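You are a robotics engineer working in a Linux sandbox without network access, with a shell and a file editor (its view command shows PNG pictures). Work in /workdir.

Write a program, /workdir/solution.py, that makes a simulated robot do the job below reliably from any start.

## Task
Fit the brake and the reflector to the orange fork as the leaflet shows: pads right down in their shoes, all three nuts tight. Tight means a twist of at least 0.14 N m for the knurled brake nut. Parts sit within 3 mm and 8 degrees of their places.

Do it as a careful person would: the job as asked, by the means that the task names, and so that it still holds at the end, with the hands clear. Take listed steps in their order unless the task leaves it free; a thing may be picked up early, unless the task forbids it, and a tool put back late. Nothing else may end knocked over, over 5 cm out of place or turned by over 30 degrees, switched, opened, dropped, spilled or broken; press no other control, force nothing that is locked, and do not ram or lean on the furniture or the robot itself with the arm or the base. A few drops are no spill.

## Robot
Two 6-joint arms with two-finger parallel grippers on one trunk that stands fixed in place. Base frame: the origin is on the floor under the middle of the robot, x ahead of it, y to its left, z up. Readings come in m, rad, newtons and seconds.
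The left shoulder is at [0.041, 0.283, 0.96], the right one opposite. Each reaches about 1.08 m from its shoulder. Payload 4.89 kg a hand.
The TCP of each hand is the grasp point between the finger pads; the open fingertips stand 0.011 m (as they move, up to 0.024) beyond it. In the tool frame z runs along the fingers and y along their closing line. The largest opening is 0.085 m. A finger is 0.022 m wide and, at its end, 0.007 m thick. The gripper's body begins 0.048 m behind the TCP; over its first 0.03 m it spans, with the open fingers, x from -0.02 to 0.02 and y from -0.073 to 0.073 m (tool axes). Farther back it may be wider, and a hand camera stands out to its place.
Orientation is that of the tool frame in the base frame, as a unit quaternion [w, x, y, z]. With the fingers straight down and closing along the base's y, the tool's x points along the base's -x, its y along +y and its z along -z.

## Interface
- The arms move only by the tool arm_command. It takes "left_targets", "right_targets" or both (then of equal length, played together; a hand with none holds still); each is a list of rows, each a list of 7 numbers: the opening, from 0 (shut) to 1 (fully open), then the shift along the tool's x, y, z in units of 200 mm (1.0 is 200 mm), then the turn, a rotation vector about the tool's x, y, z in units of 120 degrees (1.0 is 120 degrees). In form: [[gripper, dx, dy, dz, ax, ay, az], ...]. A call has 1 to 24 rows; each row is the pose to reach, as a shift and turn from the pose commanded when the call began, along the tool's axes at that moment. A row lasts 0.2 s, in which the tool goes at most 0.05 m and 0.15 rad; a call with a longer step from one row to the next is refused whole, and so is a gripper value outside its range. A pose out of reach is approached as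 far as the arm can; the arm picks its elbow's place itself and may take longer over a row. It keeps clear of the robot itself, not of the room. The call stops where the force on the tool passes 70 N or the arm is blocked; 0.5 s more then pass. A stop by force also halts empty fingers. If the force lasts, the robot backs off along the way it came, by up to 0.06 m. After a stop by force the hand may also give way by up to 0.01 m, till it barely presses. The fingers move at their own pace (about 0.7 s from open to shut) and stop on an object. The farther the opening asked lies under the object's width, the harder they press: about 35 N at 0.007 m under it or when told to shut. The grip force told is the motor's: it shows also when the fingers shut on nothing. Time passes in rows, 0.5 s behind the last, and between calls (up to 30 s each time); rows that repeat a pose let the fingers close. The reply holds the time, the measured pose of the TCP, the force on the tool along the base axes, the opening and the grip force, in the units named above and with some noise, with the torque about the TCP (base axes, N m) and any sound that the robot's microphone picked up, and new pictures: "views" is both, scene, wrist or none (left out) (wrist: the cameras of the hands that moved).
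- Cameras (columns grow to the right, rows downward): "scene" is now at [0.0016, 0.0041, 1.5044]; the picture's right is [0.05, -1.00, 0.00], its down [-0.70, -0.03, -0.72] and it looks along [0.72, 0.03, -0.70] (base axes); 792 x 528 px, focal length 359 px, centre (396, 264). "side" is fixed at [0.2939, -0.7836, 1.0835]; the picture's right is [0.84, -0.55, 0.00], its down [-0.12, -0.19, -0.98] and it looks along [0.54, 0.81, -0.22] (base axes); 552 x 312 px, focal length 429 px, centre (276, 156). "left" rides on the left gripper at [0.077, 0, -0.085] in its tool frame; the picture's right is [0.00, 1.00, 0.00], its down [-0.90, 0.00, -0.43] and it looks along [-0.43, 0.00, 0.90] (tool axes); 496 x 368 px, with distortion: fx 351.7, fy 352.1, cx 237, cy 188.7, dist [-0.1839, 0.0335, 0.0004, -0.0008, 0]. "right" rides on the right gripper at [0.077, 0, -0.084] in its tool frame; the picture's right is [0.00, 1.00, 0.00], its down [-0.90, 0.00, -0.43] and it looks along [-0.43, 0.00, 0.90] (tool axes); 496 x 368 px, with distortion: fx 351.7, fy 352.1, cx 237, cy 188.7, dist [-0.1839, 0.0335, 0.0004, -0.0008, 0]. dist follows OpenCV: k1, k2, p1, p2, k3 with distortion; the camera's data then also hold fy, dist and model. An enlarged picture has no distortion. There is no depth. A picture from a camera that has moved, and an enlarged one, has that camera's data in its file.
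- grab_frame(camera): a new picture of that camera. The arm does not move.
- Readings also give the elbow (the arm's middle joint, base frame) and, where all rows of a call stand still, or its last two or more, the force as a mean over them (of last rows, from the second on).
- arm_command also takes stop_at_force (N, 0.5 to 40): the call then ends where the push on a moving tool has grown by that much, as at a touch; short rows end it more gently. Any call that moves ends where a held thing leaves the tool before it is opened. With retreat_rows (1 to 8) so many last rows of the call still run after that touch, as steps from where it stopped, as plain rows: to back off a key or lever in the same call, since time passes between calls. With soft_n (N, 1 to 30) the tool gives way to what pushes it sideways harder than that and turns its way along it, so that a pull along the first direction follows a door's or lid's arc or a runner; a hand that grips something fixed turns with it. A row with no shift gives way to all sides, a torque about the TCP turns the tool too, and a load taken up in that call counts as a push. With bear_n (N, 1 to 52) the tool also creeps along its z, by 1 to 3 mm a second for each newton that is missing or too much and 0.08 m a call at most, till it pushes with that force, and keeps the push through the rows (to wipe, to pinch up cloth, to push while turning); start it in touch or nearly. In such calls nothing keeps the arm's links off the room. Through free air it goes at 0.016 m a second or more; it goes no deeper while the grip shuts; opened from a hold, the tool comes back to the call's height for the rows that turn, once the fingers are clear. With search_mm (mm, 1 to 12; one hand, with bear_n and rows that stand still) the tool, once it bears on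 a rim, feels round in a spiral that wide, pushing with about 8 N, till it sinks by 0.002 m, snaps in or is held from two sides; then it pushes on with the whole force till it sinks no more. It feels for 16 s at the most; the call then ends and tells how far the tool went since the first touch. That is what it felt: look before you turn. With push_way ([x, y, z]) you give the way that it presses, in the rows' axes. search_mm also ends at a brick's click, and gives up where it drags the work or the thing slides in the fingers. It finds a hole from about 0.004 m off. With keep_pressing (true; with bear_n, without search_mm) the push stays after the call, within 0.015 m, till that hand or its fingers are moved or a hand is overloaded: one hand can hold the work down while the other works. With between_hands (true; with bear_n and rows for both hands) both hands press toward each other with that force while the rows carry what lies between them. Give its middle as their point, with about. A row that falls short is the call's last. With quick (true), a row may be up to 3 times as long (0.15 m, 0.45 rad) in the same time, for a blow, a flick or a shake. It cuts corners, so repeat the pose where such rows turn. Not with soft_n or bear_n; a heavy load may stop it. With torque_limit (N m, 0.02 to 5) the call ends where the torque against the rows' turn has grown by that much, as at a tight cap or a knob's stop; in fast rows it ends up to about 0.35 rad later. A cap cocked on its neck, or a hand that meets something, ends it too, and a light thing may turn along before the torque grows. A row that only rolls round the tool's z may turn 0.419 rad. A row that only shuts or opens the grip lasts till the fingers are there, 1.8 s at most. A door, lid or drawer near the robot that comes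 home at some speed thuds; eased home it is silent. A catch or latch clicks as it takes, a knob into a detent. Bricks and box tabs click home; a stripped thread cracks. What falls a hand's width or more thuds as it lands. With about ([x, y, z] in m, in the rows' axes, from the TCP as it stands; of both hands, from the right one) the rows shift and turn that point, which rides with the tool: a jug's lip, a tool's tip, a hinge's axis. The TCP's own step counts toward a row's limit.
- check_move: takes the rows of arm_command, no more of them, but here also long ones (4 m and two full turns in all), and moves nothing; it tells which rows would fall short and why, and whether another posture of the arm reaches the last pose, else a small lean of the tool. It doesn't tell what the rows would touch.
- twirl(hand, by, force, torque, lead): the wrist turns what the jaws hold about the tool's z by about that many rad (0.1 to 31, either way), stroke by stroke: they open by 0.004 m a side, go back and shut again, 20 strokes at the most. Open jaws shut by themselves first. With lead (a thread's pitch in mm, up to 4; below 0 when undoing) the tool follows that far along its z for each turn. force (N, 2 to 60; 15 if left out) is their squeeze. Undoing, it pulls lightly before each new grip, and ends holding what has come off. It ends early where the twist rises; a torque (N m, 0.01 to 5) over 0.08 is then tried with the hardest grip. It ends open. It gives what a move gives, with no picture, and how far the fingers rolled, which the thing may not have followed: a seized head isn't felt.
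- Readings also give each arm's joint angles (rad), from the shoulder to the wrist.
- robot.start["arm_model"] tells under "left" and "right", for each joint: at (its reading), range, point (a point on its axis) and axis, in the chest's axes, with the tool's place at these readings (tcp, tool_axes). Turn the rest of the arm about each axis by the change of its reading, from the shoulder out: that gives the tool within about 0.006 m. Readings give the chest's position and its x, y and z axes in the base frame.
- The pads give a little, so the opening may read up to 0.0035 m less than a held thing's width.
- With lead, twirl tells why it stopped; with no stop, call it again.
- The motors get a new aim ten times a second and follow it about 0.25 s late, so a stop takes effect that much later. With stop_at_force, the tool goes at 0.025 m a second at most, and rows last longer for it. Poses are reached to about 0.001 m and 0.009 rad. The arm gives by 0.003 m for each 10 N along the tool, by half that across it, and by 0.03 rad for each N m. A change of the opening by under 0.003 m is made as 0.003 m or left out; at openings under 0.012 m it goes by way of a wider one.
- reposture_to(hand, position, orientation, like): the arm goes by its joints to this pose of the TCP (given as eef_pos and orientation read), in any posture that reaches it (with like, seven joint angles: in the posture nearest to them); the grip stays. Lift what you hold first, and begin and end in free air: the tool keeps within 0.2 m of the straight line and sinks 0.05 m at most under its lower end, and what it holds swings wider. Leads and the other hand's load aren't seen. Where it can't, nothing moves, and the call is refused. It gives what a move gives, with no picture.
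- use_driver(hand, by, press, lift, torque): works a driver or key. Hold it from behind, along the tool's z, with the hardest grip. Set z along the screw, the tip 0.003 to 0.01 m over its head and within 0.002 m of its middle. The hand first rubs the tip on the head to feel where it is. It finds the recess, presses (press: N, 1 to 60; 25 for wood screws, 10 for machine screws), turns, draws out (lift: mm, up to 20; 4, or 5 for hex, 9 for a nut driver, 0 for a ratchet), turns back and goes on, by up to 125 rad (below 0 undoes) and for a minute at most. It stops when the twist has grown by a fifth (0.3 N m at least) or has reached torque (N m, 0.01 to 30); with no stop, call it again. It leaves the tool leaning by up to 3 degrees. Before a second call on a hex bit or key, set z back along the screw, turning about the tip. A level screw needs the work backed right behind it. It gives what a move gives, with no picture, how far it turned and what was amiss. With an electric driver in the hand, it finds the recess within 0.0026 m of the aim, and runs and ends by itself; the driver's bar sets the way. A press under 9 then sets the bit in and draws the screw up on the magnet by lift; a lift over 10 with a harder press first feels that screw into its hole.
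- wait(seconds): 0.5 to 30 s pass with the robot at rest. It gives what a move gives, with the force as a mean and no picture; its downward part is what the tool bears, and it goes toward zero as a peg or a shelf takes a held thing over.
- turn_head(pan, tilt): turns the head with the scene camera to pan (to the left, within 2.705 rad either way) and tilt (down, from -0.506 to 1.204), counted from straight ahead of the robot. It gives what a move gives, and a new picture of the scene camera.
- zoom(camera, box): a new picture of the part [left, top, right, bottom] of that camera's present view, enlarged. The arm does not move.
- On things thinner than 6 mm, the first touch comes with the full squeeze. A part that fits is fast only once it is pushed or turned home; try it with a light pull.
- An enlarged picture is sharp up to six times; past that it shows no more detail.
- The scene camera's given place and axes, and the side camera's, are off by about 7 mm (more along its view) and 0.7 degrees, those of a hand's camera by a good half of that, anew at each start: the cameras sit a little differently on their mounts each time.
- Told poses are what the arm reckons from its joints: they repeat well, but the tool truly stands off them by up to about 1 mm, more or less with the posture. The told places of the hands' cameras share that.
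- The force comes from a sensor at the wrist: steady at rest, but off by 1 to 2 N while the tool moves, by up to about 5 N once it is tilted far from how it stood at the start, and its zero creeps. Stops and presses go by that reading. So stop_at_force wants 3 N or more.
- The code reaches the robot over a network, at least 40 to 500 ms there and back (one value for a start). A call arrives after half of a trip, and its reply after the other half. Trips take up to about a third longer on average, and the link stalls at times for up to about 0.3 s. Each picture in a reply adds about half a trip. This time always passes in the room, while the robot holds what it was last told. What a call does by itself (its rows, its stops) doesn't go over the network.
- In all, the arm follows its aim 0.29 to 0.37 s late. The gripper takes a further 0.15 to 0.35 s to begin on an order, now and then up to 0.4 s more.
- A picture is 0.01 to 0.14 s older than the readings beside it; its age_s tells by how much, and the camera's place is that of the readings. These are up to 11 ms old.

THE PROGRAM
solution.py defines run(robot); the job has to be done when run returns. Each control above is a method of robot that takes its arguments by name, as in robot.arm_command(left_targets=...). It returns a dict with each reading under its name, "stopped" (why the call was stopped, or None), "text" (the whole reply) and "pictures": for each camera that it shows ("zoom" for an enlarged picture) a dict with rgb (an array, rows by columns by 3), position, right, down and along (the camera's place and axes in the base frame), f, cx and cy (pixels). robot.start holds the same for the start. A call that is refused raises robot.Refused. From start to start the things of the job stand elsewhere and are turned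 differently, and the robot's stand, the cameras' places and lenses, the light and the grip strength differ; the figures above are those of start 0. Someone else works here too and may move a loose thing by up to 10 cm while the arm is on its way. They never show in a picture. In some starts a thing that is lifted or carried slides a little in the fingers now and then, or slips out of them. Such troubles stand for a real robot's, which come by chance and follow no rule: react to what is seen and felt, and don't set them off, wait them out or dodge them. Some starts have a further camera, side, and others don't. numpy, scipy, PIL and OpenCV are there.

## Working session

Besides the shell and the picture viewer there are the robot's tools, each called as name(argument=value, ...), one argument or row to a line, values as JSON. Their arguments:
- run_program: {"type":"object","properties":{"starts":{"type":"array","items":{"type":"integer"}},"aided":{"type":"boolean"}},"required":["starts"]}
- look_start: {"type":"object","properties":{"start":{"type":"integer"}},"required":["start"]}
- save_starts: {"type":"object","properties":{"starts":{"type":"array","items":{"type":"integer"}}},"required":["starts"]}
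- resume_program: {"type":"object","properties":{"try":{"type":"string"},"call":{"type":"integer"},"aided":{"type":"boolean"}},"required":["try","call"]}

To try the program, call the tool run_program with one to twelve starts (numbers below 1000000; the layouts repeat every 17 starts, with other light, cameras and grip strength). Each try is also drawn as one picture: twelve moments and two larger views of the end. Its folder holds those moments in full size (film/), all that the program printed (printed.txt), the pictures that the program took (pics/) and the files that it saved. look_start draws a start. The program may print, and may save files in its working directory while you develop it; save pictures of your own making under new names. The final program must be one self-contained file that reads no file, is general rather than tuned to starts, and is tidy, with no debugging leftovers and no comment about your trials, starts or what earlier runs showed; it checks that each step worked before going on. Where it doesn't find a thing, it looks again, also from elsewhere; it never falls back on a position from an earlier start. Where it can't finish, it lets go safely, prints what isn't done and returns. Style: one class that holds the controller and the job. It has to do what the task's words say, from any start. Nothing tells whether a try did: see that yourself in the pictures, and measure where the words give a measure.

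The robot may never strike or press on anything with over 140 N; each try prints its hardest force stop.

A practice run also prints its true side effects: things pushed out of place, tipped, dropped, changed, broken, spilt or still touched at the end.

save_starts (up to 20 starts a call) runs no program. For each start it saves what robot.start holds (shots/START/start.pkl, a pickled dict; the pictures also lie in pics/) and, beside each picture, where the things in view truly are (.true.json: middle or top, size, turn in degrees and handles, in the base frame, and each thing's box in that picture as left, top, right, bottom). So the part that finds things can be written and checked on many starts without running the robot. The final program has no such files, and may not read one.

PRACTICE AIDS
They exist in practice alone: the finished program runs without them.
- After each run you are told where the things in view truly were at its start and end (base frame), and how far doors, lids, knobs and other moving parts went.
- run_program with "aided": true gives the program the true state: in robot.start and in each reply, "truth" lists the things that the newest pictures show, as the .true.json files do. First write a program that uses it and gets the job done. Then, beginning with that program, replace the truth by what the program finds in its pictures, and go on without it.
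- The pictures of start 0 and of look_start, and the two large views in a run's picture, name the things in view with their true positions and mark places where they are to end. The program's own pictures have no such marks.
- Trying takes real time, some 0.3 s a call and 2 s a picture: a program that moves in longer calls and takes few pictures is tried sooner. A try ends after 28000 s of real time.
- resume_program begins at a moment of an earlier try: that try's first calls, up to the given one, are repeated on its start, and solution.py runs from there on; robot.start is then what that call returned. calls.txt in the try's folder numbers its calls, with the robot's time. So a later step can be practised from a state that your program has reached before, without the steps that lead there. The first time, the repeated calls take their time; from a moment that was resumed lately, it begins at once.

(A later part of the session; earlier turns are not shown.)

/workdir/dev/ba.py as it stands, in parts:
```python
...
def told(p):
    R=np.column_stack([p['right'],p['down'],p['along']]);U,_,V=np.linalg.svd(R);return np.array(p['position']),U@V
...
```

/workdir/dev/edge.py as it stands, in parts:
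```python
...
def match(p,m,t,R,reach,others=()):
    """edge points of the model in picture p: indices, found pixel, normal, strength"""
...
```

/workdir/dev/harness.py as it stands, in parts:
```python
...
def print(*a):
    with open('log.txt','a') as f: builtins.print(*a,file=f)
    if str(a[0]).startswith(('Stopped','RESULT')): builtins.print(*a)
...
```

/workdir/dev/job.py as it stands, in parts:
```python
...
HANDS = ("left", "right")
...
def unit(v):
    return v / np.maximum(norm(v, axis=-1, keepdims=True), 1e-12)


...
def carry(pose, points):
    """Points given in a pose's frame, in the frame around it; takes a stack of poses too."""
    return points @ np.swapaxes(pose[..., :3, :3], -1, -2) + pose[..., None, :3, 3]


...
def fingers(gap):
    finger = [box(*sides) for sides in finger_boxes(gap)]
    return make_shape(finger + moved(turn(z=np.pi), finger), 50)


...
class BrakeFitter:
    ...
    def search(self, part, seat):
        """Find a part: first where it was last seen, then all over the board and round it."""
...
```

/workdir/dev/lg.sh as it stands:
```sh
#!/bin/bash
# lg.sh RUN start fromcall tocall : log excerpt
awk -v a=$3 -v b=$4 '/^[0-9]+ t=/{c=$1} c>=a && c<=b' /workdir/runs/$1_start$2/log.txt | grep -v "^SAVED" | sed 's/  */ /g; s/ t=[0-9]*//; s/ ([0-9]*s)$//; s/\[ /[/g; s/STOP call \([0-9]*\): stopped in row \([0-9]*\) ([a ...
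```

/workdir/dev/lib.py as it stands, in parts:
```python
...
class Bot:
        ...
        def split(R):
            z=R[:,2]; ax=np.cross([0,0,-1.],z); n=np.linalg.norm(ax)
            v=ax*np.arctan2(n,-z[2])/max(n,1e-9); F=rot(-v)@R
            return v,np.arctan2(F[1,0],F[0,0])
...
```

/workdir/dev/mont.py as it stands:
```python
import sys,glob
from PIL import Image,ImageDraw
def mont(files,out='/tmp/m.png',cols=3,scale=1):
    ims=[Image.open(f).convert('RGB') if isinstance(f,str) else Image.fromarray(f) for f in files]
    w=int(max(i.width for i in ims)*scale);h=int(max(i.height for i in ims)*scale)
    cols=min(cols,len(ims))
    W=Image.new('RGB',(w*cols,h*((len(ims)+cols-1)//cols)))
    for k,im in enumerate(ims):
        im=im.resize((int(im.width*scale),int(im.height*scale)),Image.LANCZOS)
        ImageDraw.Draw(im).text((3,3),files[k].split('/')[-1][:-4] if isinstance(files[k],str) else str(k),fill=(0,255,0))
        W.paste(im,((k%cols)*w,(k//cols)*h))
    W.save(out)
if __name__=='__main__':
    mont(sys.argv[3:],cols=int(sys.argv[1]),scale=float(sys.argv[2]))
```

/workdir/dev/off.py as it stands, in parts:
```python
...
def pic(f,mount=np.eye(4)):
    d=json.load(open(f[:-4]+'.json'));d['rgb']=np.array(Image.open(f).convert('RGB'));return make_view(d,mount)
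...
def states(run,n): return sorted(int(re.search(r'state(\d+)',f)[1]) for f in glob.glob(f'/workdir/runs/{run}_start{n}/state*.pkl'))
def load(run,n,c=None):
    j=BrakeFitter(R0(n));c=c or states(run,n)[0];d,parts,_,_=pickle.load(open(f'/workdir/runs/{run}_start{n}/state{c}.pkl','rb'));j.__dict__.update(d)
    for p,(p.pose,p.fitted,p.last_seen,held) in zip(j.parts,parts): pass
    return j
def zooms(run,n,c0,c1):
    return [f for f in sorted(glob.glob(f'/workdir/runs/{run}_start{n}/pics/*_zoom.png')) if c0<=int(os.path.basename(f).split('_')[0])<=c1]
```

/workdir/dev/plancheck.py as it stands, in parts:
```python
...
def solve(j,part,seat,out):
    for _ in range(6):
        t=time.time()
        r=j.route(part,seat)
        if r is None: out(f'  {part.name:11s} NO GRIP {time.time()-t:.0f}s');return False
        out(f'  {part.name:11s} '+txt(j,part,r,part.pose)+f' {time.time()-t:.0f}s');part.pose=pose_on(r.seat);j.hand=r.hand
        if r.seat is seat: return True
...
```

```bash
cd /workdir && cat dev/off.py dev/spotcheck.py dev/sub.py; ls dev; grep -v "  fit" runs/035_start404/log.txt | sed -n '/INJECT booster/,$p' | cut -c1-150 | head -30; ls runs/035_start404/pics | tail -5
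```

```text
# offline helpers
import sys,os,pickle,json,time; sys.path.insert(0,'/workdir/dev')
import job; from job import *
from mont import mont
np.set_printoptions(precision=2,suppress=True,linewidth=170)
def old(run,hand):
    S=[p for p in pickle.load(open(f'/workdir/runs/{run}/shots.pkl','rb')) if p['hand']==hand and 'dist' not in p]
    x=np.load(f'/workdir/runs/{run}/cal_{hand}.npy')*[1000,1000,1000,1,1,1];out=[]
    for p in S:
        v=make_view(p,twist(x));v.tag=p['tag'];out.append(v)
    return out
def truth(start): return json.load(open(f'/workdir/shots/{start%17}/pics/000_scene.true.json'))['things']
def draw(view,items,up=1.5,crop=25,screens=()):
    im=cv2.resize((255*(view.rgb/255.)**.75).astype('u1'),None,fx=up,fy=up,interpolation=cv2.INTER_CUBIC);U=[np.zeros((0,2))]
    for n,(m,T) in enumerate(items):
        k=visible(view,m,T,screens);uv=(project(view,carry(T,m.points[k]))+.5)*up-.5;U.append(uv)
        for u,v in uv: cv2.circle(im,(int(u*16),int(v*16)),12,[(0,255,0),(0,255,255),(255,0,255)][n%3],-1,cv2.LINE_AA,4)
    U=np.vstack(U)
    if crop and len(U):
        a=np.maximum(U.min(0)-crop,0).astype(int);b=np.maximum(U.max(0)+crop,1).astype(int);im=im[a[1]:b[1],a[0]:b[0]]
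    return im
def euler(T): return Rotation.from_matrix(T[:3,:3]).as_euler('ZYX',degrees=True)
from PIL import Image
def pic(f,mount=np.eye(4)):
    d=json.load(open(f[:-4]+'.json'));d['rgb']=np.array(Image.open(f).convert('RGB'));return make_view(d,mount)
import glob,re
class R0:
    def __init__(s,n): s.start=pickle.load(open(f'/workdir/shots/{n%17}/start.pkl','rb'))
def states(run,n): return sorted(int(re.search(r'state(\d+)',f)[1]) for f in glob.glob(f'/workdir/runs/{run}_start{n}/state*.pkl'))
def load(run,n,c=None):
    j=BrakeFitter(R0(n));c=c or states(run,n)[0];d,parts,_,_=pickle.load(open(f'/workdir/runs/{run}_start{n}/state{c}.pkl','rb'));j.__dict__.update(d)
    for p,(p.pose,p.fitted,p.last_seen,held) in zip(j.parts,parts): pass
    return j
def zooms(run,n,c0,c1):
    return [f for f in sorted(glob.glob(f'/workdir/runs/{run}_start{n}/pics/*_zoom.png')) if c0<=int(os.path.basename(f).split('_')[0])<=c1]
from off import *
from plancheck import kit_of
def one(a):
    run,n=a;L=[f'START {n}'];j=BrakeFitter(R0(n));t=time.time()
    sc=sorted(glob.glob(f'/workdir/runs/{run}_start{n}/pics/*_scene.png'))[1]
    guesses = twist([(x, y, BENCH_HEIGHT, 0, 0, angle * DEG) for x in range(550, 1200, 25) for y in range(-450, 451, 30) for angle in range(0, 360, 12)])
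    H=job.hunt
    def hunt2(*a,**k):
        r=H(*a,**k)
        if a[4]==20: L.append(f'   hunt {np.round(r[1],3)}')
        return r
    job.hunt=hunt2
    K=j.spot_jig([pic(sc)],guesses);true=kit_of(n)
    L.append(f' jig {untwist(inv(true)@K) if K is not None else None} {time.time()-t:.0f}s')
    Z=zooms(run,n,0,999);V={}
    for h,fs in (('right',Z[:8]),('left',Z[8:16])):
        vs=[pic(f) for f in fs];m=calibrate(vs)[0];j.mount[h]=m;V[h]=[pic(f,m) for f in fs]
    vs=[pic(f,j.mount['left']) for f in Z[16:19]];j.kit=K;j.hand='left'
    j.inspect=lambda *a:vs
    j.find_kit();L.append(f' kit {untwist(inv(true)@j.kit)}')
    for arm,hand,x in zip(j.arms,('right','left'),(270,-320)):
        t=time.time();S=j.spot(arm,V[hand],np.array([x,-150]),170);P=[p for _,p in S]
        tr=[t for t in truth(n) if t['name'].startswith(arm.name[:5])][0];c=(arm.shape.points.min(0)+arm.shape.points.max(0))/2
        L.append(f' {arm.name} {[round(q,2) for q,_ in S]} '+(f'err {carry(j.kit@P[0],c[None])[0]-1000*np.array(tr["centre"])}' if P else '')+f' {time.time()-t:.0f}s')
        arm.pose=P[0] if P else None
    job.hunt=H;import resource;L.append(f" maxrss {resource.getrusage(0).ru_maxrss//1024}MB")
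    return '\n'.join(L)
if __name__=='__main__':
    from multiprocessing import Pool
    for r in Pool(2).imap(one,[(sys.argv[1],int(x)) for x in sys.argv[2:]]): print(r,flush=True)
def sub(f,a,b):
    f='/workdir/src/'+{'a':'a_geom','b':'b_kit','c':'c_vision','d':'d_control','e':'e_job'}[f]+'.py'
    s=open(f).read();assert s.count(a)==1,(f,a,s.count(a));open(f,'w').write(s.replace(a,b))
__pycache__
ba.py
cover.py
dbg1.py
dbg2.py
dbg3.py
dropcheck.py
edge.py
eps.py
full.py
go.py
grips.py
hard.py
harness.py
heights.py
job.py
job028.py
kin.py
lg.sh
lib.py
make.sh
meas.py
mem.py
mlcheck.py
mlset.pkl
mlset.py
mont.py
off.py
pk.sh
plancheck.py
quick.py
r67.py
shapes1.py
shapes2.py
shapes3.py
sitecheck.py
slides.py
spotcheck.py
sq.sh
sr.sh
srcheck.py
sub.py
t1.py
tr.sh
tries.py
w1.py
x1.py
x2.py
x3.py
x4.py
x5.py
x6.py
y1.py
y2.py
y3.py
y4.py
y5.py
y6.py
z1.py
z2.py
INJECT booster row 9 at [-131.15   -6.05  134.47]
607 t=1260 TROUBLE in line_up: the booster is not where it should be
615 t=1272 find_kit :  gap 85.3 F [ 1.4 -0.6  0.8] (11s)
615 t=1272 recover :  gap 85.3 F [ 1.4 -0.6  0.8] (12s)
621 t=1282 spot booster: 1 found gap 85.3 F [ 1.7 -0.7  0.7] (6s)
629 t=1298 spot booster: 0 found gap 85.3 F [-0.3 -0.4 -0.1] (11s)
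629 t=1298 confirm booster: False gap 85.3 F [-0.3 -0.4 -0.1] (24s)
635 t=1311 spot booster: 1 found gap 85.3 F [ 2.  -0.9  0.1] (5s)
643 t=1327 spot booster: 0 found gap 85.3 F [-0.3 -0.3 -0.7] (9s)
643 t=1327 confirm booster: False gap 85.3 F [-0.3 -0.3 -0.7] (23s)
649 t=1337 spot booster: 0 found gap 85.3 F [ 1.2 -2.   1.3] (3s)
655 t=1349 spot booster: 0 found gap 85.3 F [ 1.5 -1.2  0.5] (2s)
661 t=1359 spot booster: 0 found gap 85.3 F [ 0.1 -2.8  1.6] (6s)
667 t=1370 spot booster: 0 found gap 85.3 F [ 1.4 -1.   0.3] (2s)
673 t=1383 spot booster: 0 found gap 85.3 F [ 1.  -2.1  1.9] (4s)
679 t=1394 spot booster: 0 found gap 85.3 F [ 1.6 -1.3  0.4] (2s)
685 t=1407 spot booster: 0 found gap 85.3 F [ 0.  -3.   2.2] (3s)
691 t=1417 spot booster: 0 found gap 85.3 F [-0.8 -0.6 -0.3] (4s)
697 t=1429 spot booster: 0 found gap 85.3 F [-0.1 -0.4 -0.6] (2s)
701 t=1436 spot booster: 0 found gap 85.3 F [-1.4 -2.2  1.6] (3s)
707 t=1447 spot booster: 0 found gap 85.3 F [-0.7 -0.2 -0.8] (2s)
714 t=1460 spot booster: 0 found gap 85.3 F [ 0.5 -0.5  1.7] (2s)
720 t=1470 spot booster: 0 found gap 85.3 F [0.2 0.6 0.3] (3s)
726 t=1480 spot booster: 0 found gap 85.3 F [ 0.6 -0.5  1.6] (6s)
732 t=1493 spot booster: 0 found gap 85.3 F [0.4 0.  1.6] (4s)
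738 t=1502 spot booster: 0 found gap 85.3 F [-0.5 -0.2  0.5] (4s)
744 t=1513 spot booster: 0 found gap 85.3 F [ 0.3 -0.2  1.9] (2s)
751 t=1528 spot booster: 0 found gap 85.3 F [ 1.9 -1.   0.5] (3s)
757 t=1541 spot booster: 0 found gap 85.3 F [-0.4 -0.4 -0.3] (6s)
763 t=1552 spot booster: 1 found gap 85.3 F [-0.6 -1.8  1.7] (6s)
927_zoom.png
929_zoom.json
929_zoom.png
931_zoom.json
931_zoom.png
```

```bash
cd /workdir && ls runs/035_start404/film runs/035_start404 | grep -v "^f[0-9]" | head -40
```

```text
runs/035_start404:
calls.txt
film
film.png
log.txt
pics
printed.txt
solution.py
state255.pkl
state50.pkl

runs/035_start404/film:
00_0s.png
01_33s.png
02_117s.png
03_194s.png
04_284s.png
05_402s.png
06_615s.png
07_847s.png
08_1068s.png
09_1249s.png
10_1548s.png
11_1772s.png
```

```bash
cd /workdir/dev && cat mont.py && cat > v1.py <<'E'
from off import *
ims=[]
for n,c in ((404,615),(407,764),(419,791),(410,770)):
    for f in zooms('035',n,c+1,c+6)[:3]: ims.append((255*(np.array(Image.open(f).convert('RGB'))/255.)**.75).astype('u1'))
mont(ims,3)
E
python v1.py; for n in 407 419 410; do grep -v "  fit" ../runs/035_start$n/log.txt | sed -n '/INJECT booster/,$p' | grep -E "INJECT|recover|confirm|route|TROUBLE" | cut -c1-140 | head -12; done
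```

```text
import sys,glob
from PIL import Image,ImageDraw
def mont(files,out='/tmp/m.png',cols=3,scale=1):
    ims=[Image.open(f).convert('RGB') if isinstance(f,str) else Image.fromarray(f) for f in files]
    w=int(max(i.width for i in ims)*scale);h=int(max(i.height for i in ims)*scale)
    cols=min(cols,len(ims))
    W=Image.new('RGB',(w*cols,h*((len(ims)+cols-1)//cols)))
    for k,im in enumerate(ims):
        im=im.resize((int(im.width*scale),int(im.height*scale)),Image.LANCZOS)
        ImageDraw.Draw(im).text((3,3),files[k].split('/')[-1][:-4] if isinstance(files[k],str) else str(k),fill=(0,255,0))
        W.paste(im,((k%cols)*w,(k//cols)*h))
    W.save(out)
if __name__=='__main__':
    mont(sys.argv[3:],cols=int(sys.argv[1]),scale=float(sys.argv[2]))
INJECT booster row 18 at [  3.62 -19.11 133.99]
756 t=1948 TROUBLE in line_up: the booster is not where it should be
764 t=1962 recover :  gap 84.8 F [-1.1  0.4  0.1] (10s)
820 t=2092 confirm booster: False gap 84.8 F [-0.5  1.  -0.4] (15s)
951 t=2407 confirm booster: False gap 84.8 F [-0.2  0.6 -0.2] (17s)
1028 t=2610 TROUBLE in search: the booster is nowhere to be seen
INJECT booster row 10 at [-113.68  -14.66  133.27]
744 t=1389 TROUBLE in line_up: the booster is not where it should be
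752 t=1401 recover :  gap 85.2 F [1.5 1.9 0.9] (12s)
766 t=1425 confirm booster: True gap 85.2 F [0.8 2.  1.6] (20s)
766 t=1425 route booster: cost 3.97 left w18.5 seat fork g[ 58. -42.  11.] [lean 25 az -8 camz 0.4 spare 24][lean 52 az -60 camz 0.8 spare 7
INJECT booster row 10 at [-72.77 -24.49 162.83]
783 t=1463 TROUBLE in line_up: the booster is not where it should be
793 t=1483 recover :  gap 85.2 F [1.3 1.7 1.4] (18s)
807 t=1507 confirm booster: True gap 85.2 F [1.5 1.8 1.2] (16s)
807 t=1507 route booster: cost 3.58 left w18.5 seat board g[30. 50. 15.] [lean 23 az -2 camz 0.4 spare 34][lean 60 az -45 camz 0.9 spare 308
818 t=1535 TROUBLE in take: the fingers met something beside the booster
828 t=1556 recover :  gap 84.8 F [1.2 1.8 1.2] (21s)
INJECT booster row 13 at [  1.85 -17.62 133.69]
713 t=1652 TROUBLE in line_up: the booster is not where it should be
721 t=1664 recover :  gap 85.2 F [-1.3 -0.9 -0.7] (12s)
747 t=1724 confirm booster: True gap 85.2 F [-1.1 -1.2 -0.6] (21s)
747 t=1724 route booster: cost 1.94 right w18.5 seat fork g[ 14. -48.   9.] [lean 17 az 26 camz 0.1 spare 37][lean 52 az 75 camz 0.8 spare 7
INJECT booster row 10 at [ 79.93  16.74 152.03]
762 t=1762 TROUBLE in line_up: the booster is not where it should be
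770 t=1774 recover :  gap 85.2 F [-2.   0.8 -0.3] (9s)
905 t=2066 confirm booster: True gap 85.2 F [-1.7 -1.3 -0.5] (15s)
905 t=2066 route booster: cost 1.58 left w18.5 seat fork g[ 34. -50.  11.] [lean 41 az -91 camz 0.7 spare 71][lean 38 az -90 camz 0.6 spare 
916 t=2090 TROUBLE in slide: the booster is not where it should be
924 t=2103 recover :  gap 85.2 F [-1.4 -1.6 -0.3] (14s)Traceback (most recent call last):
    format = EXTENSION[ext]
             ~~~~~~~~~^^^^^
KeyError: ''

The above exception was the direct cause of the following exception:

Traceback (most recent call last):
  File "/workdir/dev/v1.py", line 5, in <module>
    mont(ims,3)
    ~~~~^^^^^^^
  File "/workdir/dev/mont.py", line 12, in mont
    W.save(out)
    ~~~~~~^^^^^
ValueError: unknown file extension: 
```

View /tmp/m.png

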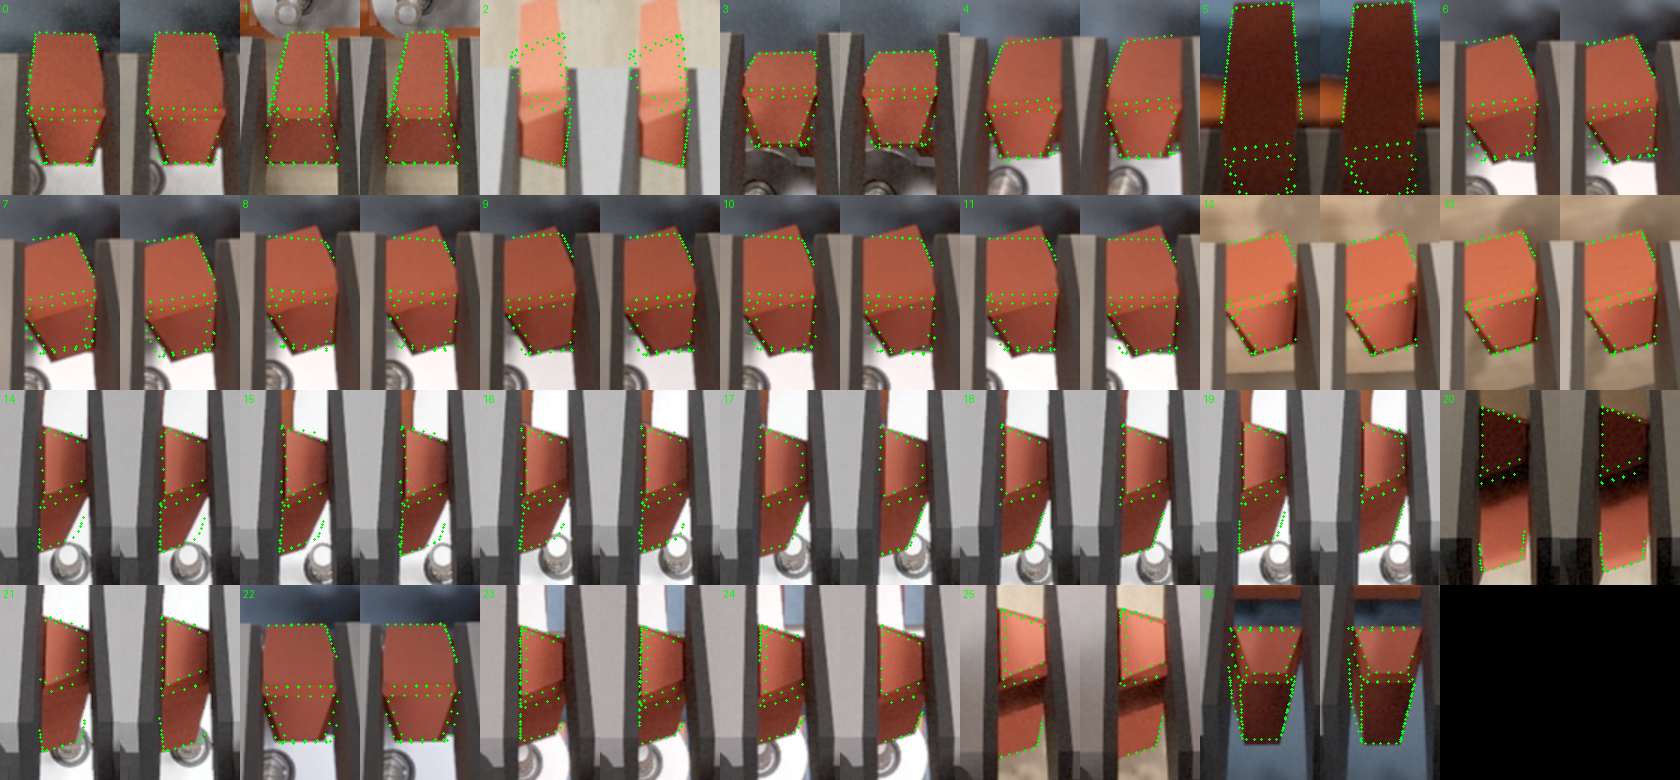

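```bash
cd /workdir/dev && sed -i 's/mont(ims,3)/mont(ims,cols=3,scale=.75)/' v1.py && python v1.py
```

```text
(no output)
```

View /tmp/m.png

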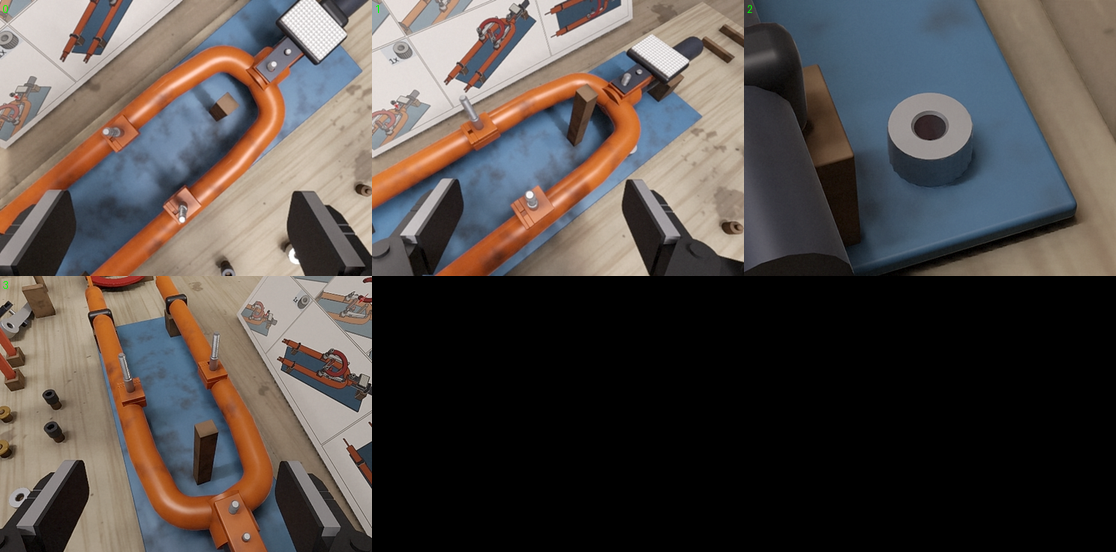

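```bash
cd /workdir/runs/035_start404 && wc -l calls.txt && tail -3 calls.txt && ls pics | grep png | wc -l && ls pics | grep png | sort -n | tr '\n' ' ' | sed 's/_zoom.png//g' | cut -c1-1500; tail -3 log.txt | cut -c1-200; cat ../../dev/srcheck.py ../../dev/sr.sh ../../dev/pk.sh
```

```text
874 calls.txt
872 1766.0 s arm_command
873 1766.1 s zoom
874 1771.6 s arm_command
339
000_left.png 000_right.png 000_scene.png 000_side.png 007_scene.png 009 011 014 016 018 021 023 026 028 031 033 037 039 042 044 046 049 051 054 056 058 061 064 066 069 085 087 089 092 094 096 099 101 103 105 108 110 115 124 126 127 137 139 143 145 147 157 159 161 174 176 178 180 184 199 201 203 206 208 210 212 214 217 219 221 223 225 238 240 243 245 247 249 251 254 256 258 260 262 267 276 278 279 288 290 292 294 298 316 318 320 322 324 326 328 330 333 335 337 339 343 358 360 362 364 367 369 371 373 375 377 379 381 386 404 407 409 411 413 415 417 419 421 423 426 428 430 437 439 441 443 445 447 456 458 460 462 464 466 474 476 478 480 482 484 491 493 495 498 500 502 514 516 518 522 524 528 534 536 538 540 542 544 547 549 551 555 559 561 563 565 567 569 574 578 580 582 584 586 588 590 595 597 599 601 603 605 607 609 611 613 617 619 622 624 626 628 630 632 634 636 640 642 644 646 648 650 663 665 667 669 671 673 675 677 679 681 683 685 687 690 692 694 696 698 700 702 704 706 708 710 712 714 716 718 720 722 724 726 729 731 733 735 737 739 741 743 745 747 749 751 753 755 757 759 761 764 766 768 771 773 775 777 779 781 783 785 787 789 791 793 795 797 799 802 804 806 808 810 812 815 817 819 821 823 825 827 829 831 833 835 837 839 841 843 845 847 849 853 858 860 862 864 866 868 870 872 874 876 879 881 883 885 887 889 891 894 896 898 900 902 905 907 909 911 913 916 919 921 923 925 927 929 931 
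873 t=1766 TROUBLE in search: the booster is nowhere to be seen
FAILED 10 booster the booster is nowhere to be seen
RESULT 2 [13, -114, -110] 874 2328 364
from eps import *
def cen(j,part,P): return carry(j.kit@P,((part.shape.points.min(0)+part.shape.points.max(0))/2)[None])[0]
def fmt(j,part,e,r):
    return ' '.join(f"{q:.2f}{'*' if e.true is not None and norm(cen(j,part,P)-e.true)<8+part.size/3 else np.round((P@part.middle)[:3,3]).astype(int).tolist()}t{np.degrees(np.arccos(P[2,2].clip(-1,1))):.0f}".replace(' ','') for q,P in r[:2])
def one(i):
    e=ALL[i];j,part=setup(e);out=f"{i} {e.name[:5]} t{getattr(e,'tilt','?')}:";t=time.time()
    for fs in e.spots[:2]:
        vs,p=views(j,fs);out+=' W '+fmt(j,part,e,j.spot(part,vs,p,130))
    t=(time.time()-t)/len(e.spots[:2])
    good=[c for c in e.confirms if c[1]<12][:1];bad=sorted([c for c in e.confirms if c[1]>25],key=lambda c:-c[2])[:1]
    for fs,err,q in good+bad:
        vs,p=views(j,fs);out+=f' {"C" if err<12 else "X"}({q}) '+fmt(j,part,e,j.spot(part,vs,p,12)[:1])
    return out+f' {t:.0f}s'
if __name__=='__main__':
    from multiprocessing import Pool
    for r in Pool(2).imap(one,list(map(int,sys.argv[1:]))): print(r,flush=True)
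#!/bin/bash
# sr.sh RUN start c0 c1 : search summary
/workdir/dev/lg.sh $@ | grep -E "confirm|spot [a-z ]*:|INJECT|route|TROUBLE" | sed 's/ gap.*//; s/ fit[0-9]* confirm \(q=[0-9.]*\) .* err/\1/; s/^[0-9]* spot [a-z ]*: \([0-9]*\) found/S\1/; s/^[0-9]* confirm [a-z ]*: \(.\).*/\1/; s/ g\[.*//; s/ dyaw [0-9-]*//; s/TROUBLE in \([a-z_]*\).*/T-\1/; s/INJECT.*/INJ/; s/tilt //; s/\([0-9][0-9]\)\.[0-9]*/\1/g; s/route [a-z ]*: cost/@/' | tr '\n' ' '; echo
#!/bin/bash
# pk.sh RUN part starts: one line per pick
r=$1;p=$2;shift;shift
for s in "$@"; do echo == $s; grep -E "route |take |come_to|TROUBLE|INJECT|measure_load|put_on|check_seat .*off" runs/${r}_start$s/log.txt | awk -v p="route $p" '/ route .*cost/{on=index($0,p)} on' | sed 's/  */ /g; s/ t=[0-9]*//; s/ ([0-9]*s)$//; s/\[ /[/g; s/-0\. /0 /g; s/ 0\. / 0 /g; s/route [a-z ]*: cost/@/; s/ spare [0-9-]*//g; s/ camz [0-9.-]*//g; s/lean //g; s/ seat//; s/fit[0-9]* come_to \(q=[0-9.]*\) .* err/\1/; s/fit[0-9]* measure_load \(q=[0-9.]*\) .* err/ML \1/; s/TROUBLE in \([a-z_]*\).*/T-\1/; s/take [a-z ]*: //; s/INJECT.*/INJ/; s/check_seat.*/seated/; s/put_on.*/DONE/; s/ dyaw [0-9-]*//; s/tilt //' | awk '/^q=/{if(!(n++%2))next} /@/{printf "\n";n=0} {printf "%s;", $0}' | grep -v ";INJ" | cut -c1-250 | head -${N:-9}; done
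```

```bash
cd /workdir/dev && cat eps.py; cat >> off.py <<'E'
def zooms_at(run,n,c0,c1):
    C=[int(l.split()[0]) for l in open(f'/workdir/runs/{run}_start{n}/calls.txt') if l.split()[-1]=='zoom']
    Z=sorted(glob.glob(f'/workdir/runs/{run}_start{n}/pics/*_zoom.png'),key=lambda f:int(os.path.basename(f).split('_')[0]))
    return [f for c,f in zip(C,Z) if c0<=c<=c1]
E
sed -i 's/zooms(/zooms_at(/' v1.py; python v1.py
```

```text
# search episodes of a run: (start, part index, call, spot groups, confirm groups, true centre, true tilt)
from off import *
def aim(fs):
    A=np.zeros((3,3));b=np.zeros(3)
    for f in fs:
        d=json.load(open(f[:-4]+'.json'));w,h=Image.open(f).size
        r=unit(np.array(d['right'])*(w/2-d['cx'])+np.array(d['down'])*(h/2-d['cy'])+np.array(d['along'])*d['f']);P=np.eye(3)-np.outer(r,r);A+=P;b+=P@np.array(d['position'])*1000
    return np.linalg.solve(A,b)
def episodes(run,n):
    D=f'/workdir/runs/{run}_start{n}';zc=[int(l.split()[0]) for l in open(D+'/calls.txt') if 'zoom' in l]
    Z=dict(zip(zc,sorted(glob.glob(D+'/pics/*_zoom.png'),key=lambda f:int(os.path.basename(f).split('_')[0]))))
    E=[];cur=None;last=0;fitl=None;order=[]
    for l in open(D+'/log.txt'):
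        m=re.match(r'(\d+) t=\d+ (\w+) ([a-z ]*):',l)
        if ' confirm q=' in l: fitl=l
        if not m: continue
        c,what,name=int(m[1]),m[2],m[3];fs=[Z[k] for k in zc if last<k<=c];last=c
        if what=='spot' and c>46 and fs:
            if cur is None: cur=Record(run=run,n=n,name=name,call=c,spots=[],confirms=[],true=None);E.append(cur)
            cur.spots.append(fs)
        elif what=='confirm' and cur and len(fs)>1 and 'err' in fitl:
            v=[np.array(x.split(),float) for x in re.findall(r'\[([^\]]*)\]',fitl)];q=float(re.search(r'q=([\d.]+)',fitl)[1])
            cur.confirms.append((fs,norm(v[1]),q))
            if norm(v[1])<12: cur.true=aim(fs)+v[0][:3]-np.array([v[1][1],-v[1][0],v[1][2]]);cur.tilt=fitl.split('/')[-1].strip()
        elif what in('search','route','find_kit') : cur=None
    return E
def setup(e):
    j=load(e.run,e.n,max(c for c in states(e.run,e.n) if c<=e.call));P=[p for p in j.parts if p.name==e.name and not p.fitted and p.pose is not None] or [p for p in j.parts if p.name==e.name]
    part=P[-1] if e.name=='nut' else P[0]
    if e.name in('pad','washer','sleeve') and len(P)>1 and 'FAILED' in ''.join(l for l in itertools.takewhile(lambda l:not l.startswith(f'{e.call} t'),open(f'/workdir/runs/{e.run}_start{e.n}/log.txt')) if e.name in l): part.pose=None;part=P[1]
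    part.last_seen=part.pose;part.pose=None;return j,part
def views(j,fs):
    best=None
    for h in HANDS:
        vs=[pic(f,j.mount[h]) for f in fs];R=[]
        for v in vs:
            v.screens=[(fingers(85),v.told@inv(j.eye[h]))];H,W=v.rgb.shape[:2]
            R.append((v.camera[:3,3],unit(v.camera[:3,:3]@np.r_[np.array([W,H])/2-.5-v.centre,v.f])))
        A=sum(np.eye(3)-np.outer(r,r) for _,r in R)+1e-9*np.eye(3);p=np.linalg.solve(A,sum((np.eye(3)-np.outer(r,r))@o for o,r in R))
        hd=np.mean([(v.told@inv(j.eye[h]))[1,0] for v in vs])*(1 if h=='left' else -1)
        if best is None or hd<best[0]: best=(hd,vs,p)
    return best[1],carry(inv(j.kit),best[2][None])[0]
ALL=[e for n in (39,45,42,63,28,64,31,49,62,29,20) for e in episodes('027',n)]
if __name__=='__main__':
    for i,e in enumerate(ALL):
        j=load(e.run,e.n) if not i or ALL[i-1].n!=e.n else j
        print(i,e.n,e.name[:5],e.call,len(e.spots),None if e.true is None else (np.round(carry(inv(j.kit),e.true[None])[0]).astype(int).tolist(),e.tilt),end=' | ')
```

View /tmp/m.png

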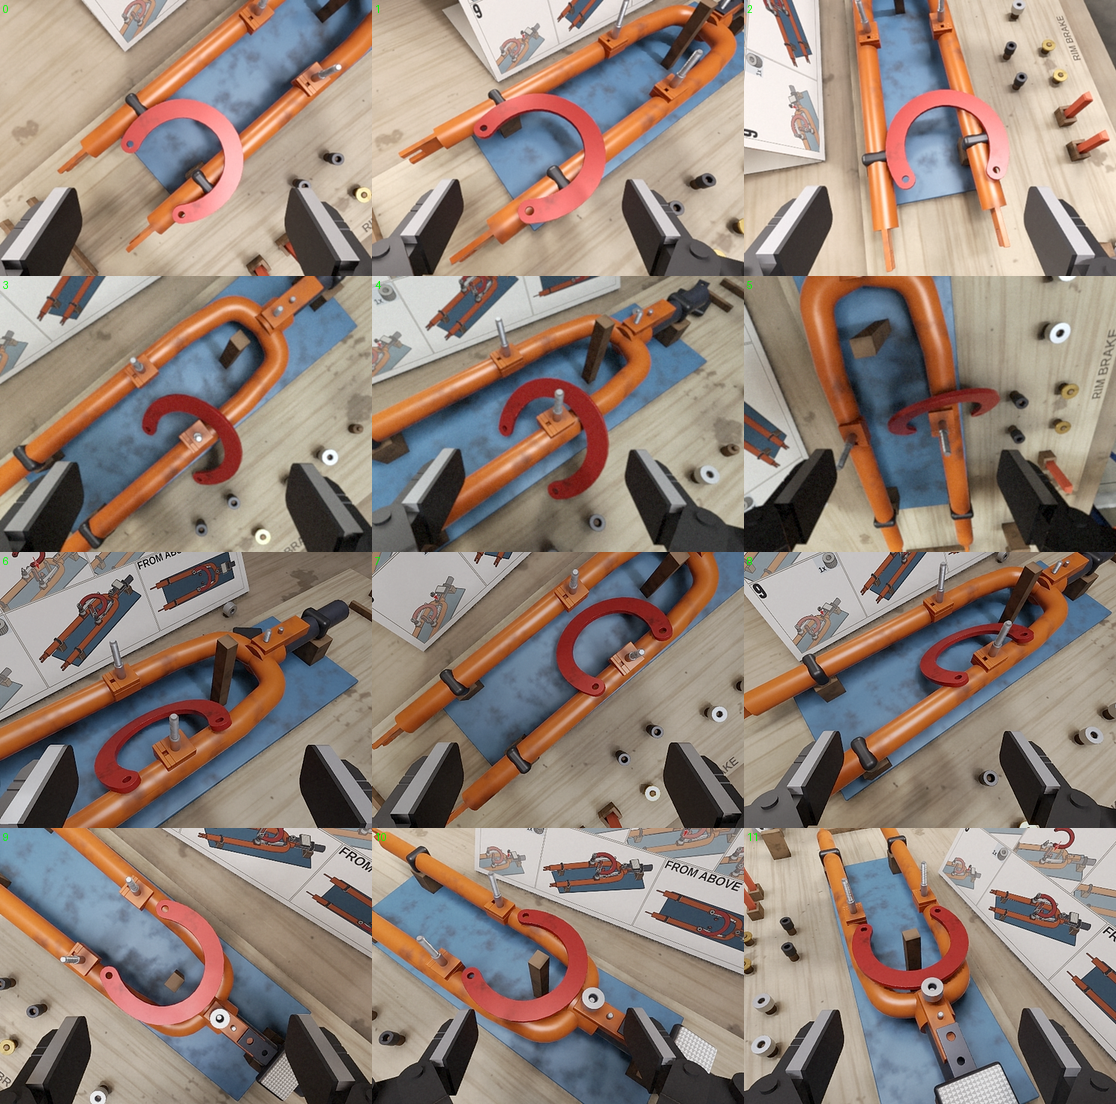

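```bash
cd /workdir/dev && cat > ep2.py <<'E'
from off import *
def episodes(run,n):
    D=f'/workdir/runs/{run}_start{n}';E=[];cur=None;last=0;fits=[];held=None
    for l in open(D+'/log.txt'):
        if 'measure_loose q=' in l and 'err' in l:
            v=[np.array(x.split(),float) for x in re.findall(r'\[([^\]]*)\]',l)];fits.append((float(re.search(r'q=([\d.]+)',l)[1]),norm(v[1]),l.split('/')[-1].strip()))
        m=re.match(r'(\d+) t=\d+ (\w+) ([a-z ]*):',l)
        if not m: continue
        c,what,name=int(m[1]),m[2],m[3];c0=last;last=c
        if what=='spot' and c>56:
            if cur is None: cur=Record(run=run,n=n,name=name,call=c,groups=[],end=None);E.append(cur)
            cur.groups.append(Record(c0=c0+1,c1=c,kind='W',best=max(fits,default=None)))
        elif what=='confirm' and cur: cur.groups[-1].kind='T' if 'True' in l else 'F'
        elif what=='route' and cur: cur.end='NONE' if 'NONE' in l else 'ok';cur=None
        elif what=='find_kit': cur=None
        if what!='confirm': fits=[]
    return E
ALL=[e for n in (402,403,404,405,406,407,408,409,410,417,418,419) for e in episodes('035',n)]
def views(j,fs):
    best=None
    for h in HANDS:
        vs=[pic(f,j.mount[h]) for f in fs];R=[]
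        for v in vs:
            v.screens=[(fingers(85),v.told@inv(j.eye[h]))];H,W=v.rgb.shape[:2]
            R.append((v.camera[:3,3],unit(v.camera[:3,:3]@np.r_[np.array([W,H])/2-.5-v.centre,v.f])))
        A=sum(np.eye(3)-np.outer(r,r) for _,r in R)+1e-9*np.eye(3);p=np.linalg.solve(A,sum((np.eye(3)-np.outer(r,r))@o for o,r in R))
        hd=np.mean([(v.told@inv(j.eye[h]))[1,0] for v in vs])*(1 if h=='left' else -1)
        if best is None or hd<best[0]: best=(hd,vs,p)
    return best[1],carry(inv(j.kit),best[2][None])[0]
def setup(e):
    j=load(e.run,e.n,max(c for c in states(e.run,e.n) if c<=e.call));P=[p for p in j.parts if p.name==e.name and not p.fitted and p.pose is not None] or [p for p in j.parts if p.name==e.name]
    part=P[-1] if e.name=='nut' else P[0]
    if e.name in('pad','washer','sleeve') and len(P)>1 and 'FAILED' in ''.join(l for l in itertools.takewhile(lambda l:not l.startswith(f'{e.call} t'),open(f'/workdir/runs/{e.run}_start{e.n}/log.txt')) if e.name in l): part.pose=None;part=P[1]
    part.last_seen=part.pose;part.pose=None;return j,part
if __name__=='__main__':
    for i,e in enumerate(ALL):
        g=e.groups[-1];b=g.best
        if len(e.groups)>2 or e.end!='ok' or b[1]>8: print(i,e.n,e.name[:5],e.call,''.join(g.kind for g in e.groups),e.end,b and f'q{b[0]} e{b[1]:.0f} t{b[2]}',end=' | ')
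    print(len(ALL))
E
python ep2.py
```

```text
5 402 pad 491 WT NONE q0.58 e37 t14 | 6 402 pad 513 WT NONE q0.67 e129 t14 | 7 402 pad 535 WT NONE q0.74 e138 t14 | 8 402 pad 557 WWT NONE q0.59 e158 t14 | 9 402 pad 593 WT NONE q0.75 e147 t14 | 10 402 pad 619 WT NONE q0.59 e147 t14 | 11 402 pad 645 WFFWFWT NONE q0.78 e117 t14 | 13 402 pad 783 WT NONE q0.76 e1 t90 | 14 402 pad 805 WT NONE q0.72 e2 t90 | 15 402 pad 827 WT NONE q0.61 e2 t90 | 16 402 pad 849 WT NONE q0.73 e1 t90 | 19 403 washe 173 WT NONE q0.8 e1 t0 | 20 403 washe 195 WT NONE q0.8 e1 t0 | 21 403 washe 217 WT NONE q0.8 e1 t0 | 22 403 washe 239 WT NONE q0.84 e1 t0 | 23 403 washe 261 WT NONE q0.8 e1 t0 | 24 403 washe 283 WT NONE q0.79 e1 t0 | 25 403 washe 305 WT NONE q0.82 e1 t0 | 26 403 washe 327 WT NONE q0.79 e1 t0 | 27 403 washe 349 WT NONE q0.79 e1 t0 | 28 403 washe 371 WT NONE q0.82 e1 t0 | 30 403 sleev 482 WWFWT NONE q0.76 e1 t90 | 31 403 sleev 524 WT NONE q0.82 e1 t90 | 32 403 sleev 546 WT NONE q0.83 e1 t90 | 33 403 sleev 568 WT NONE q0.8 e1 t90 | 34 403 sleev 590 WT NONE q0.82 e1 t90 | 35 403 sleev 612 WT NONE q0.81 e1 t90 | 36 403 sleev 634 WT NONE q0.82 e1 t90 | 37 403 sleev 656 WT NONE q0.82 e1 t90 | 38 403 sleev 678 WT NONE q0.8 e1 t90 | 39 403 sleev 700 WT NONE q0.82 e1 t90 | 40 403 sleev 722 WT NONE q0.79 e1 t90 | 50 404 nut 497 WFWFWT NONE q0.7 e128 t0 | 51 404 nut 555 WT NONE q0.78 e129 t0 | 52 404 nut 577 WT NONE q0.62 e131 t0 | 53 404 boost 621 WFWFWWWWWWWWWWWWWWWWWWWWFWWWWWWWWWWWWWWWW None q0.2 e505 t2 | 57 405 pad 349 WT NONE q0.76 e1 t90 | 58 405 pad 371 WT NONE q0.79 e1 t90 | 59 405 pad 393 WT NONE q0.77 e1 t90 | 60 405 pad 415 WT NONE q0.77 e0 t90 | 61 405 pad 437 WT NONE q0.74 e1 t90 | 62 405 pad 459 WT NONE q0.75 e0 t90 | 63 405 pad 481 WT NONE q0.77 e1 t90 | 64 405 pad 503 WT NONE q0.68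 e0 t90 | 65 405 pad 525 WT NONE q0.8 e1 t90 | 66 405 pad 547 WT NONE q0.75 e1 t90 | 67 405 pad 569 WT NONE q0.75 e0 t90 | 68 405 pad 591 WT NONE q0.71 e0 t90 | 69 405 pad 613 WT NONE q0.79 e1 t90 | 70 405 pad 635 WT NONE q0.77 e1 t90 | 71 405 pad 680 WT NONE q0.64 e1 t90 | 72 405 pad 702 WT NONE q0.68 e1 t90 | 73 405 pad 724 WT NONE q0.7 e0 t90 | 74 405 pad 746 WT NONE q0.69 e0 t90 | 75 405 pad 768 WT NONE q0.66 e0 t90 | 76 405 pad 790 WT NONE q0.71 e1 t90 | 77 405 pad 812 WT NONE q0.7 e1 t90 | 78 405 pad 834 WT NONE q0.7 e0 t90 | 79 405 pad 856 WT NONE q0.69 e1 t90 | 95 407 refle 175 WT NONE q0.63 e1 t180 | 96 407 refle 201 WT NONE q0.64 e1 t180 | 98 407 refle 299 WT NONE q0.63 e1 t180 | 99 407 refle 325 WT NONE q0.63 e1 t180 | 103 407 nut 513 WT NONE q0.85 e1 t0 | 104 407 nut 539 WT NONE q0.85 e1 t0 | 105 407 nut 565 WT NONE q0.84 e1 t0 | 106 407 nut 591 WT NONE q0.85 e1 t0 | 107 407 nut 617 WT NONE q0.83 e1 t0 | 108 407 nut 643 WT NONE q0.84 e1 t0 | 109 407 nut 669 WT NONE q0.84 e1 t0 | 110 407 nut 695 WT NONE q0.81 e1 t0 | 111 407 nut 721 WT NONE q0.84 e1 t0 | 112 407 boost 770 WWWWWWWWFWWWWWWWWWWWWWWWWWWWFWWWWWWWWWWW None q0.17 e569 t46 | 117 408 pad 416 WFT NONE q0.83 e64 t177 | 118 408 pad 446 WT NONE q0.8 e55 t177 | 119 408 pad 468 WT NONE q0.69 e54 t177 | 120 408 pad 490 WT NONE q0.67 e66 t177 | 121 408 pad 512 WT NONE q0.69 e55 t177 | 122 408 pad 534 WT NONE q0.7 e55 t177 | 123 408 pad 556 WT NONE q0.71 e54 t177 | 124 408 pad 578 WT NONE q0.77 e64 t177 | 125 408 pad 600 WT NONE q0.77 e63 t177 | 126 408 pad 622 WT NONE q0.65 e69 t177 | 127 408 pad 644 WT NONE q0.66 e67 t177 | 128 408 pad 666 WT NONE q0.63 e58 t1 | 129 408 pad 688 WT NONE q0.69 e58 t177 | 130 408 pad 710 WT NONE q0.78 e58 t177 | 140 409 sleev 557 WT NONE q0.78 e201 t90 | 141 409 sleev 579 WFWFWWFFWFWFWT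 ok q0.82 e1 t90 | 143 409 sleev 814 WT NONE q0.83 e1 t90 | 144 409 sleev 836 WT NONE q0.83 e1 t90 | 146 410 refle 143 WWFWWFFWWWFFWFWWWFFWWFWWFFWWWFFWWFWWFWFFWWWWWWWFFFWWWFFT NONE q0.57 e394 t8 | 150 410 boost 727 WWWT ok q0.64 e1 t48 | 151 410 boost 776 WWWWWWWWWWWWWWWWWWWWT ok q0.71 e1 t3 | 165 418 washe 206 WT NONE q0.88 e1 t0 | 166 418 washe 228 WT NONE q0.88 e1 t0 | 167 418 washe 250 WT NONE q0.88 e1 t0 | 168 418 washe 272 WT NONE q0.86 e1 t0 | 169 418 washe 294 WT NONE q0.86 e1 t0 | 170 418 washe 316 WT NONE q0.88 e1 t0 | 171 418 washe 338 WT NONE q0.87 e1 t0 | 172 418 washe 360 WT NONE q0.86 e1 t0 | 173 418 washe 382 WT NONE q0.86 e1 t0 | 175 418 sleev 464 WFFWFWFFWT NONE q0.8 e0 t90 | 176 418 sleev 548 WT NONE q0.81 e0 t90 | 177 418 sleev 570 WT NONE q0.8 e1 t90 | 178 418 sleev 592 WT NONE q0.81 e1 t90 | 179 418 sleev 614 WT NONE q0.79 e1 t90 | 180 418 sleev 636 WT NONE q0.79 e0 t90 | 181 418 sleev 658 WT NONE q0.76 e0 t90 | 182 418 sleev 680 WT NONE q0.8 e0 t90 | 183 418 sleev 702 WT NONE q0.82 e0 t90 | 184 418 sleev 724 WT NONE q0.81 e0 t90 | 188 419 refle 79 WT NONE q0.66 e1 t180 | 189 419 refle 101 WT NONE q0.64 e1 t180 | 190 419 refle 123 WT NONE q0.66 e1 t180 | 191 419 refle 145 WT NONE q0.65 e1 t180 | 192 419 refle 167 WT NONE q0.66 e1 t180 | 193 419 refle 189 WT NONE q0.64 e1 t180 | 194 419 refle 211 WT NONE q0.66 e1 t180 | 195 419 refle 233 WT NONE q0.62 e1 t180 | 196 419 refle 255 WT NONE q0.69 e1 t180 | 197 419 refle 277 WT NONE q0.65 e1 t180 | 198 419 refle 299 WT NONE q0.65 e1 t180 | 199 419 refle 321 WT NONE q0.64 e1 t180 | 200 419 refle 343 WT NONE q0.64 e1 t180 | 201 419 refle 365 WT NONE q0.65 e1 t180 | 202 419 nut 410 WT NONE q0.75 e1 t90 | 204 419 nut 471 WT NONE q0.82 e2 t90 | 206 419 nut 532 WT NONE q0.76 e1 t90 | 207 419 nut 552 WT NONE q0.75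 e1 t90 | 208 419 nut 572 WT NONE q0.77 e1 t90 | 210 419 nut 633 WT NONE q0.81 e2 t90 | 212 419 nut 695 WT NONE q0.76 e2 t90 | 213 419 nut 715 WT NONE q0.81 e2 t90 | 216
```

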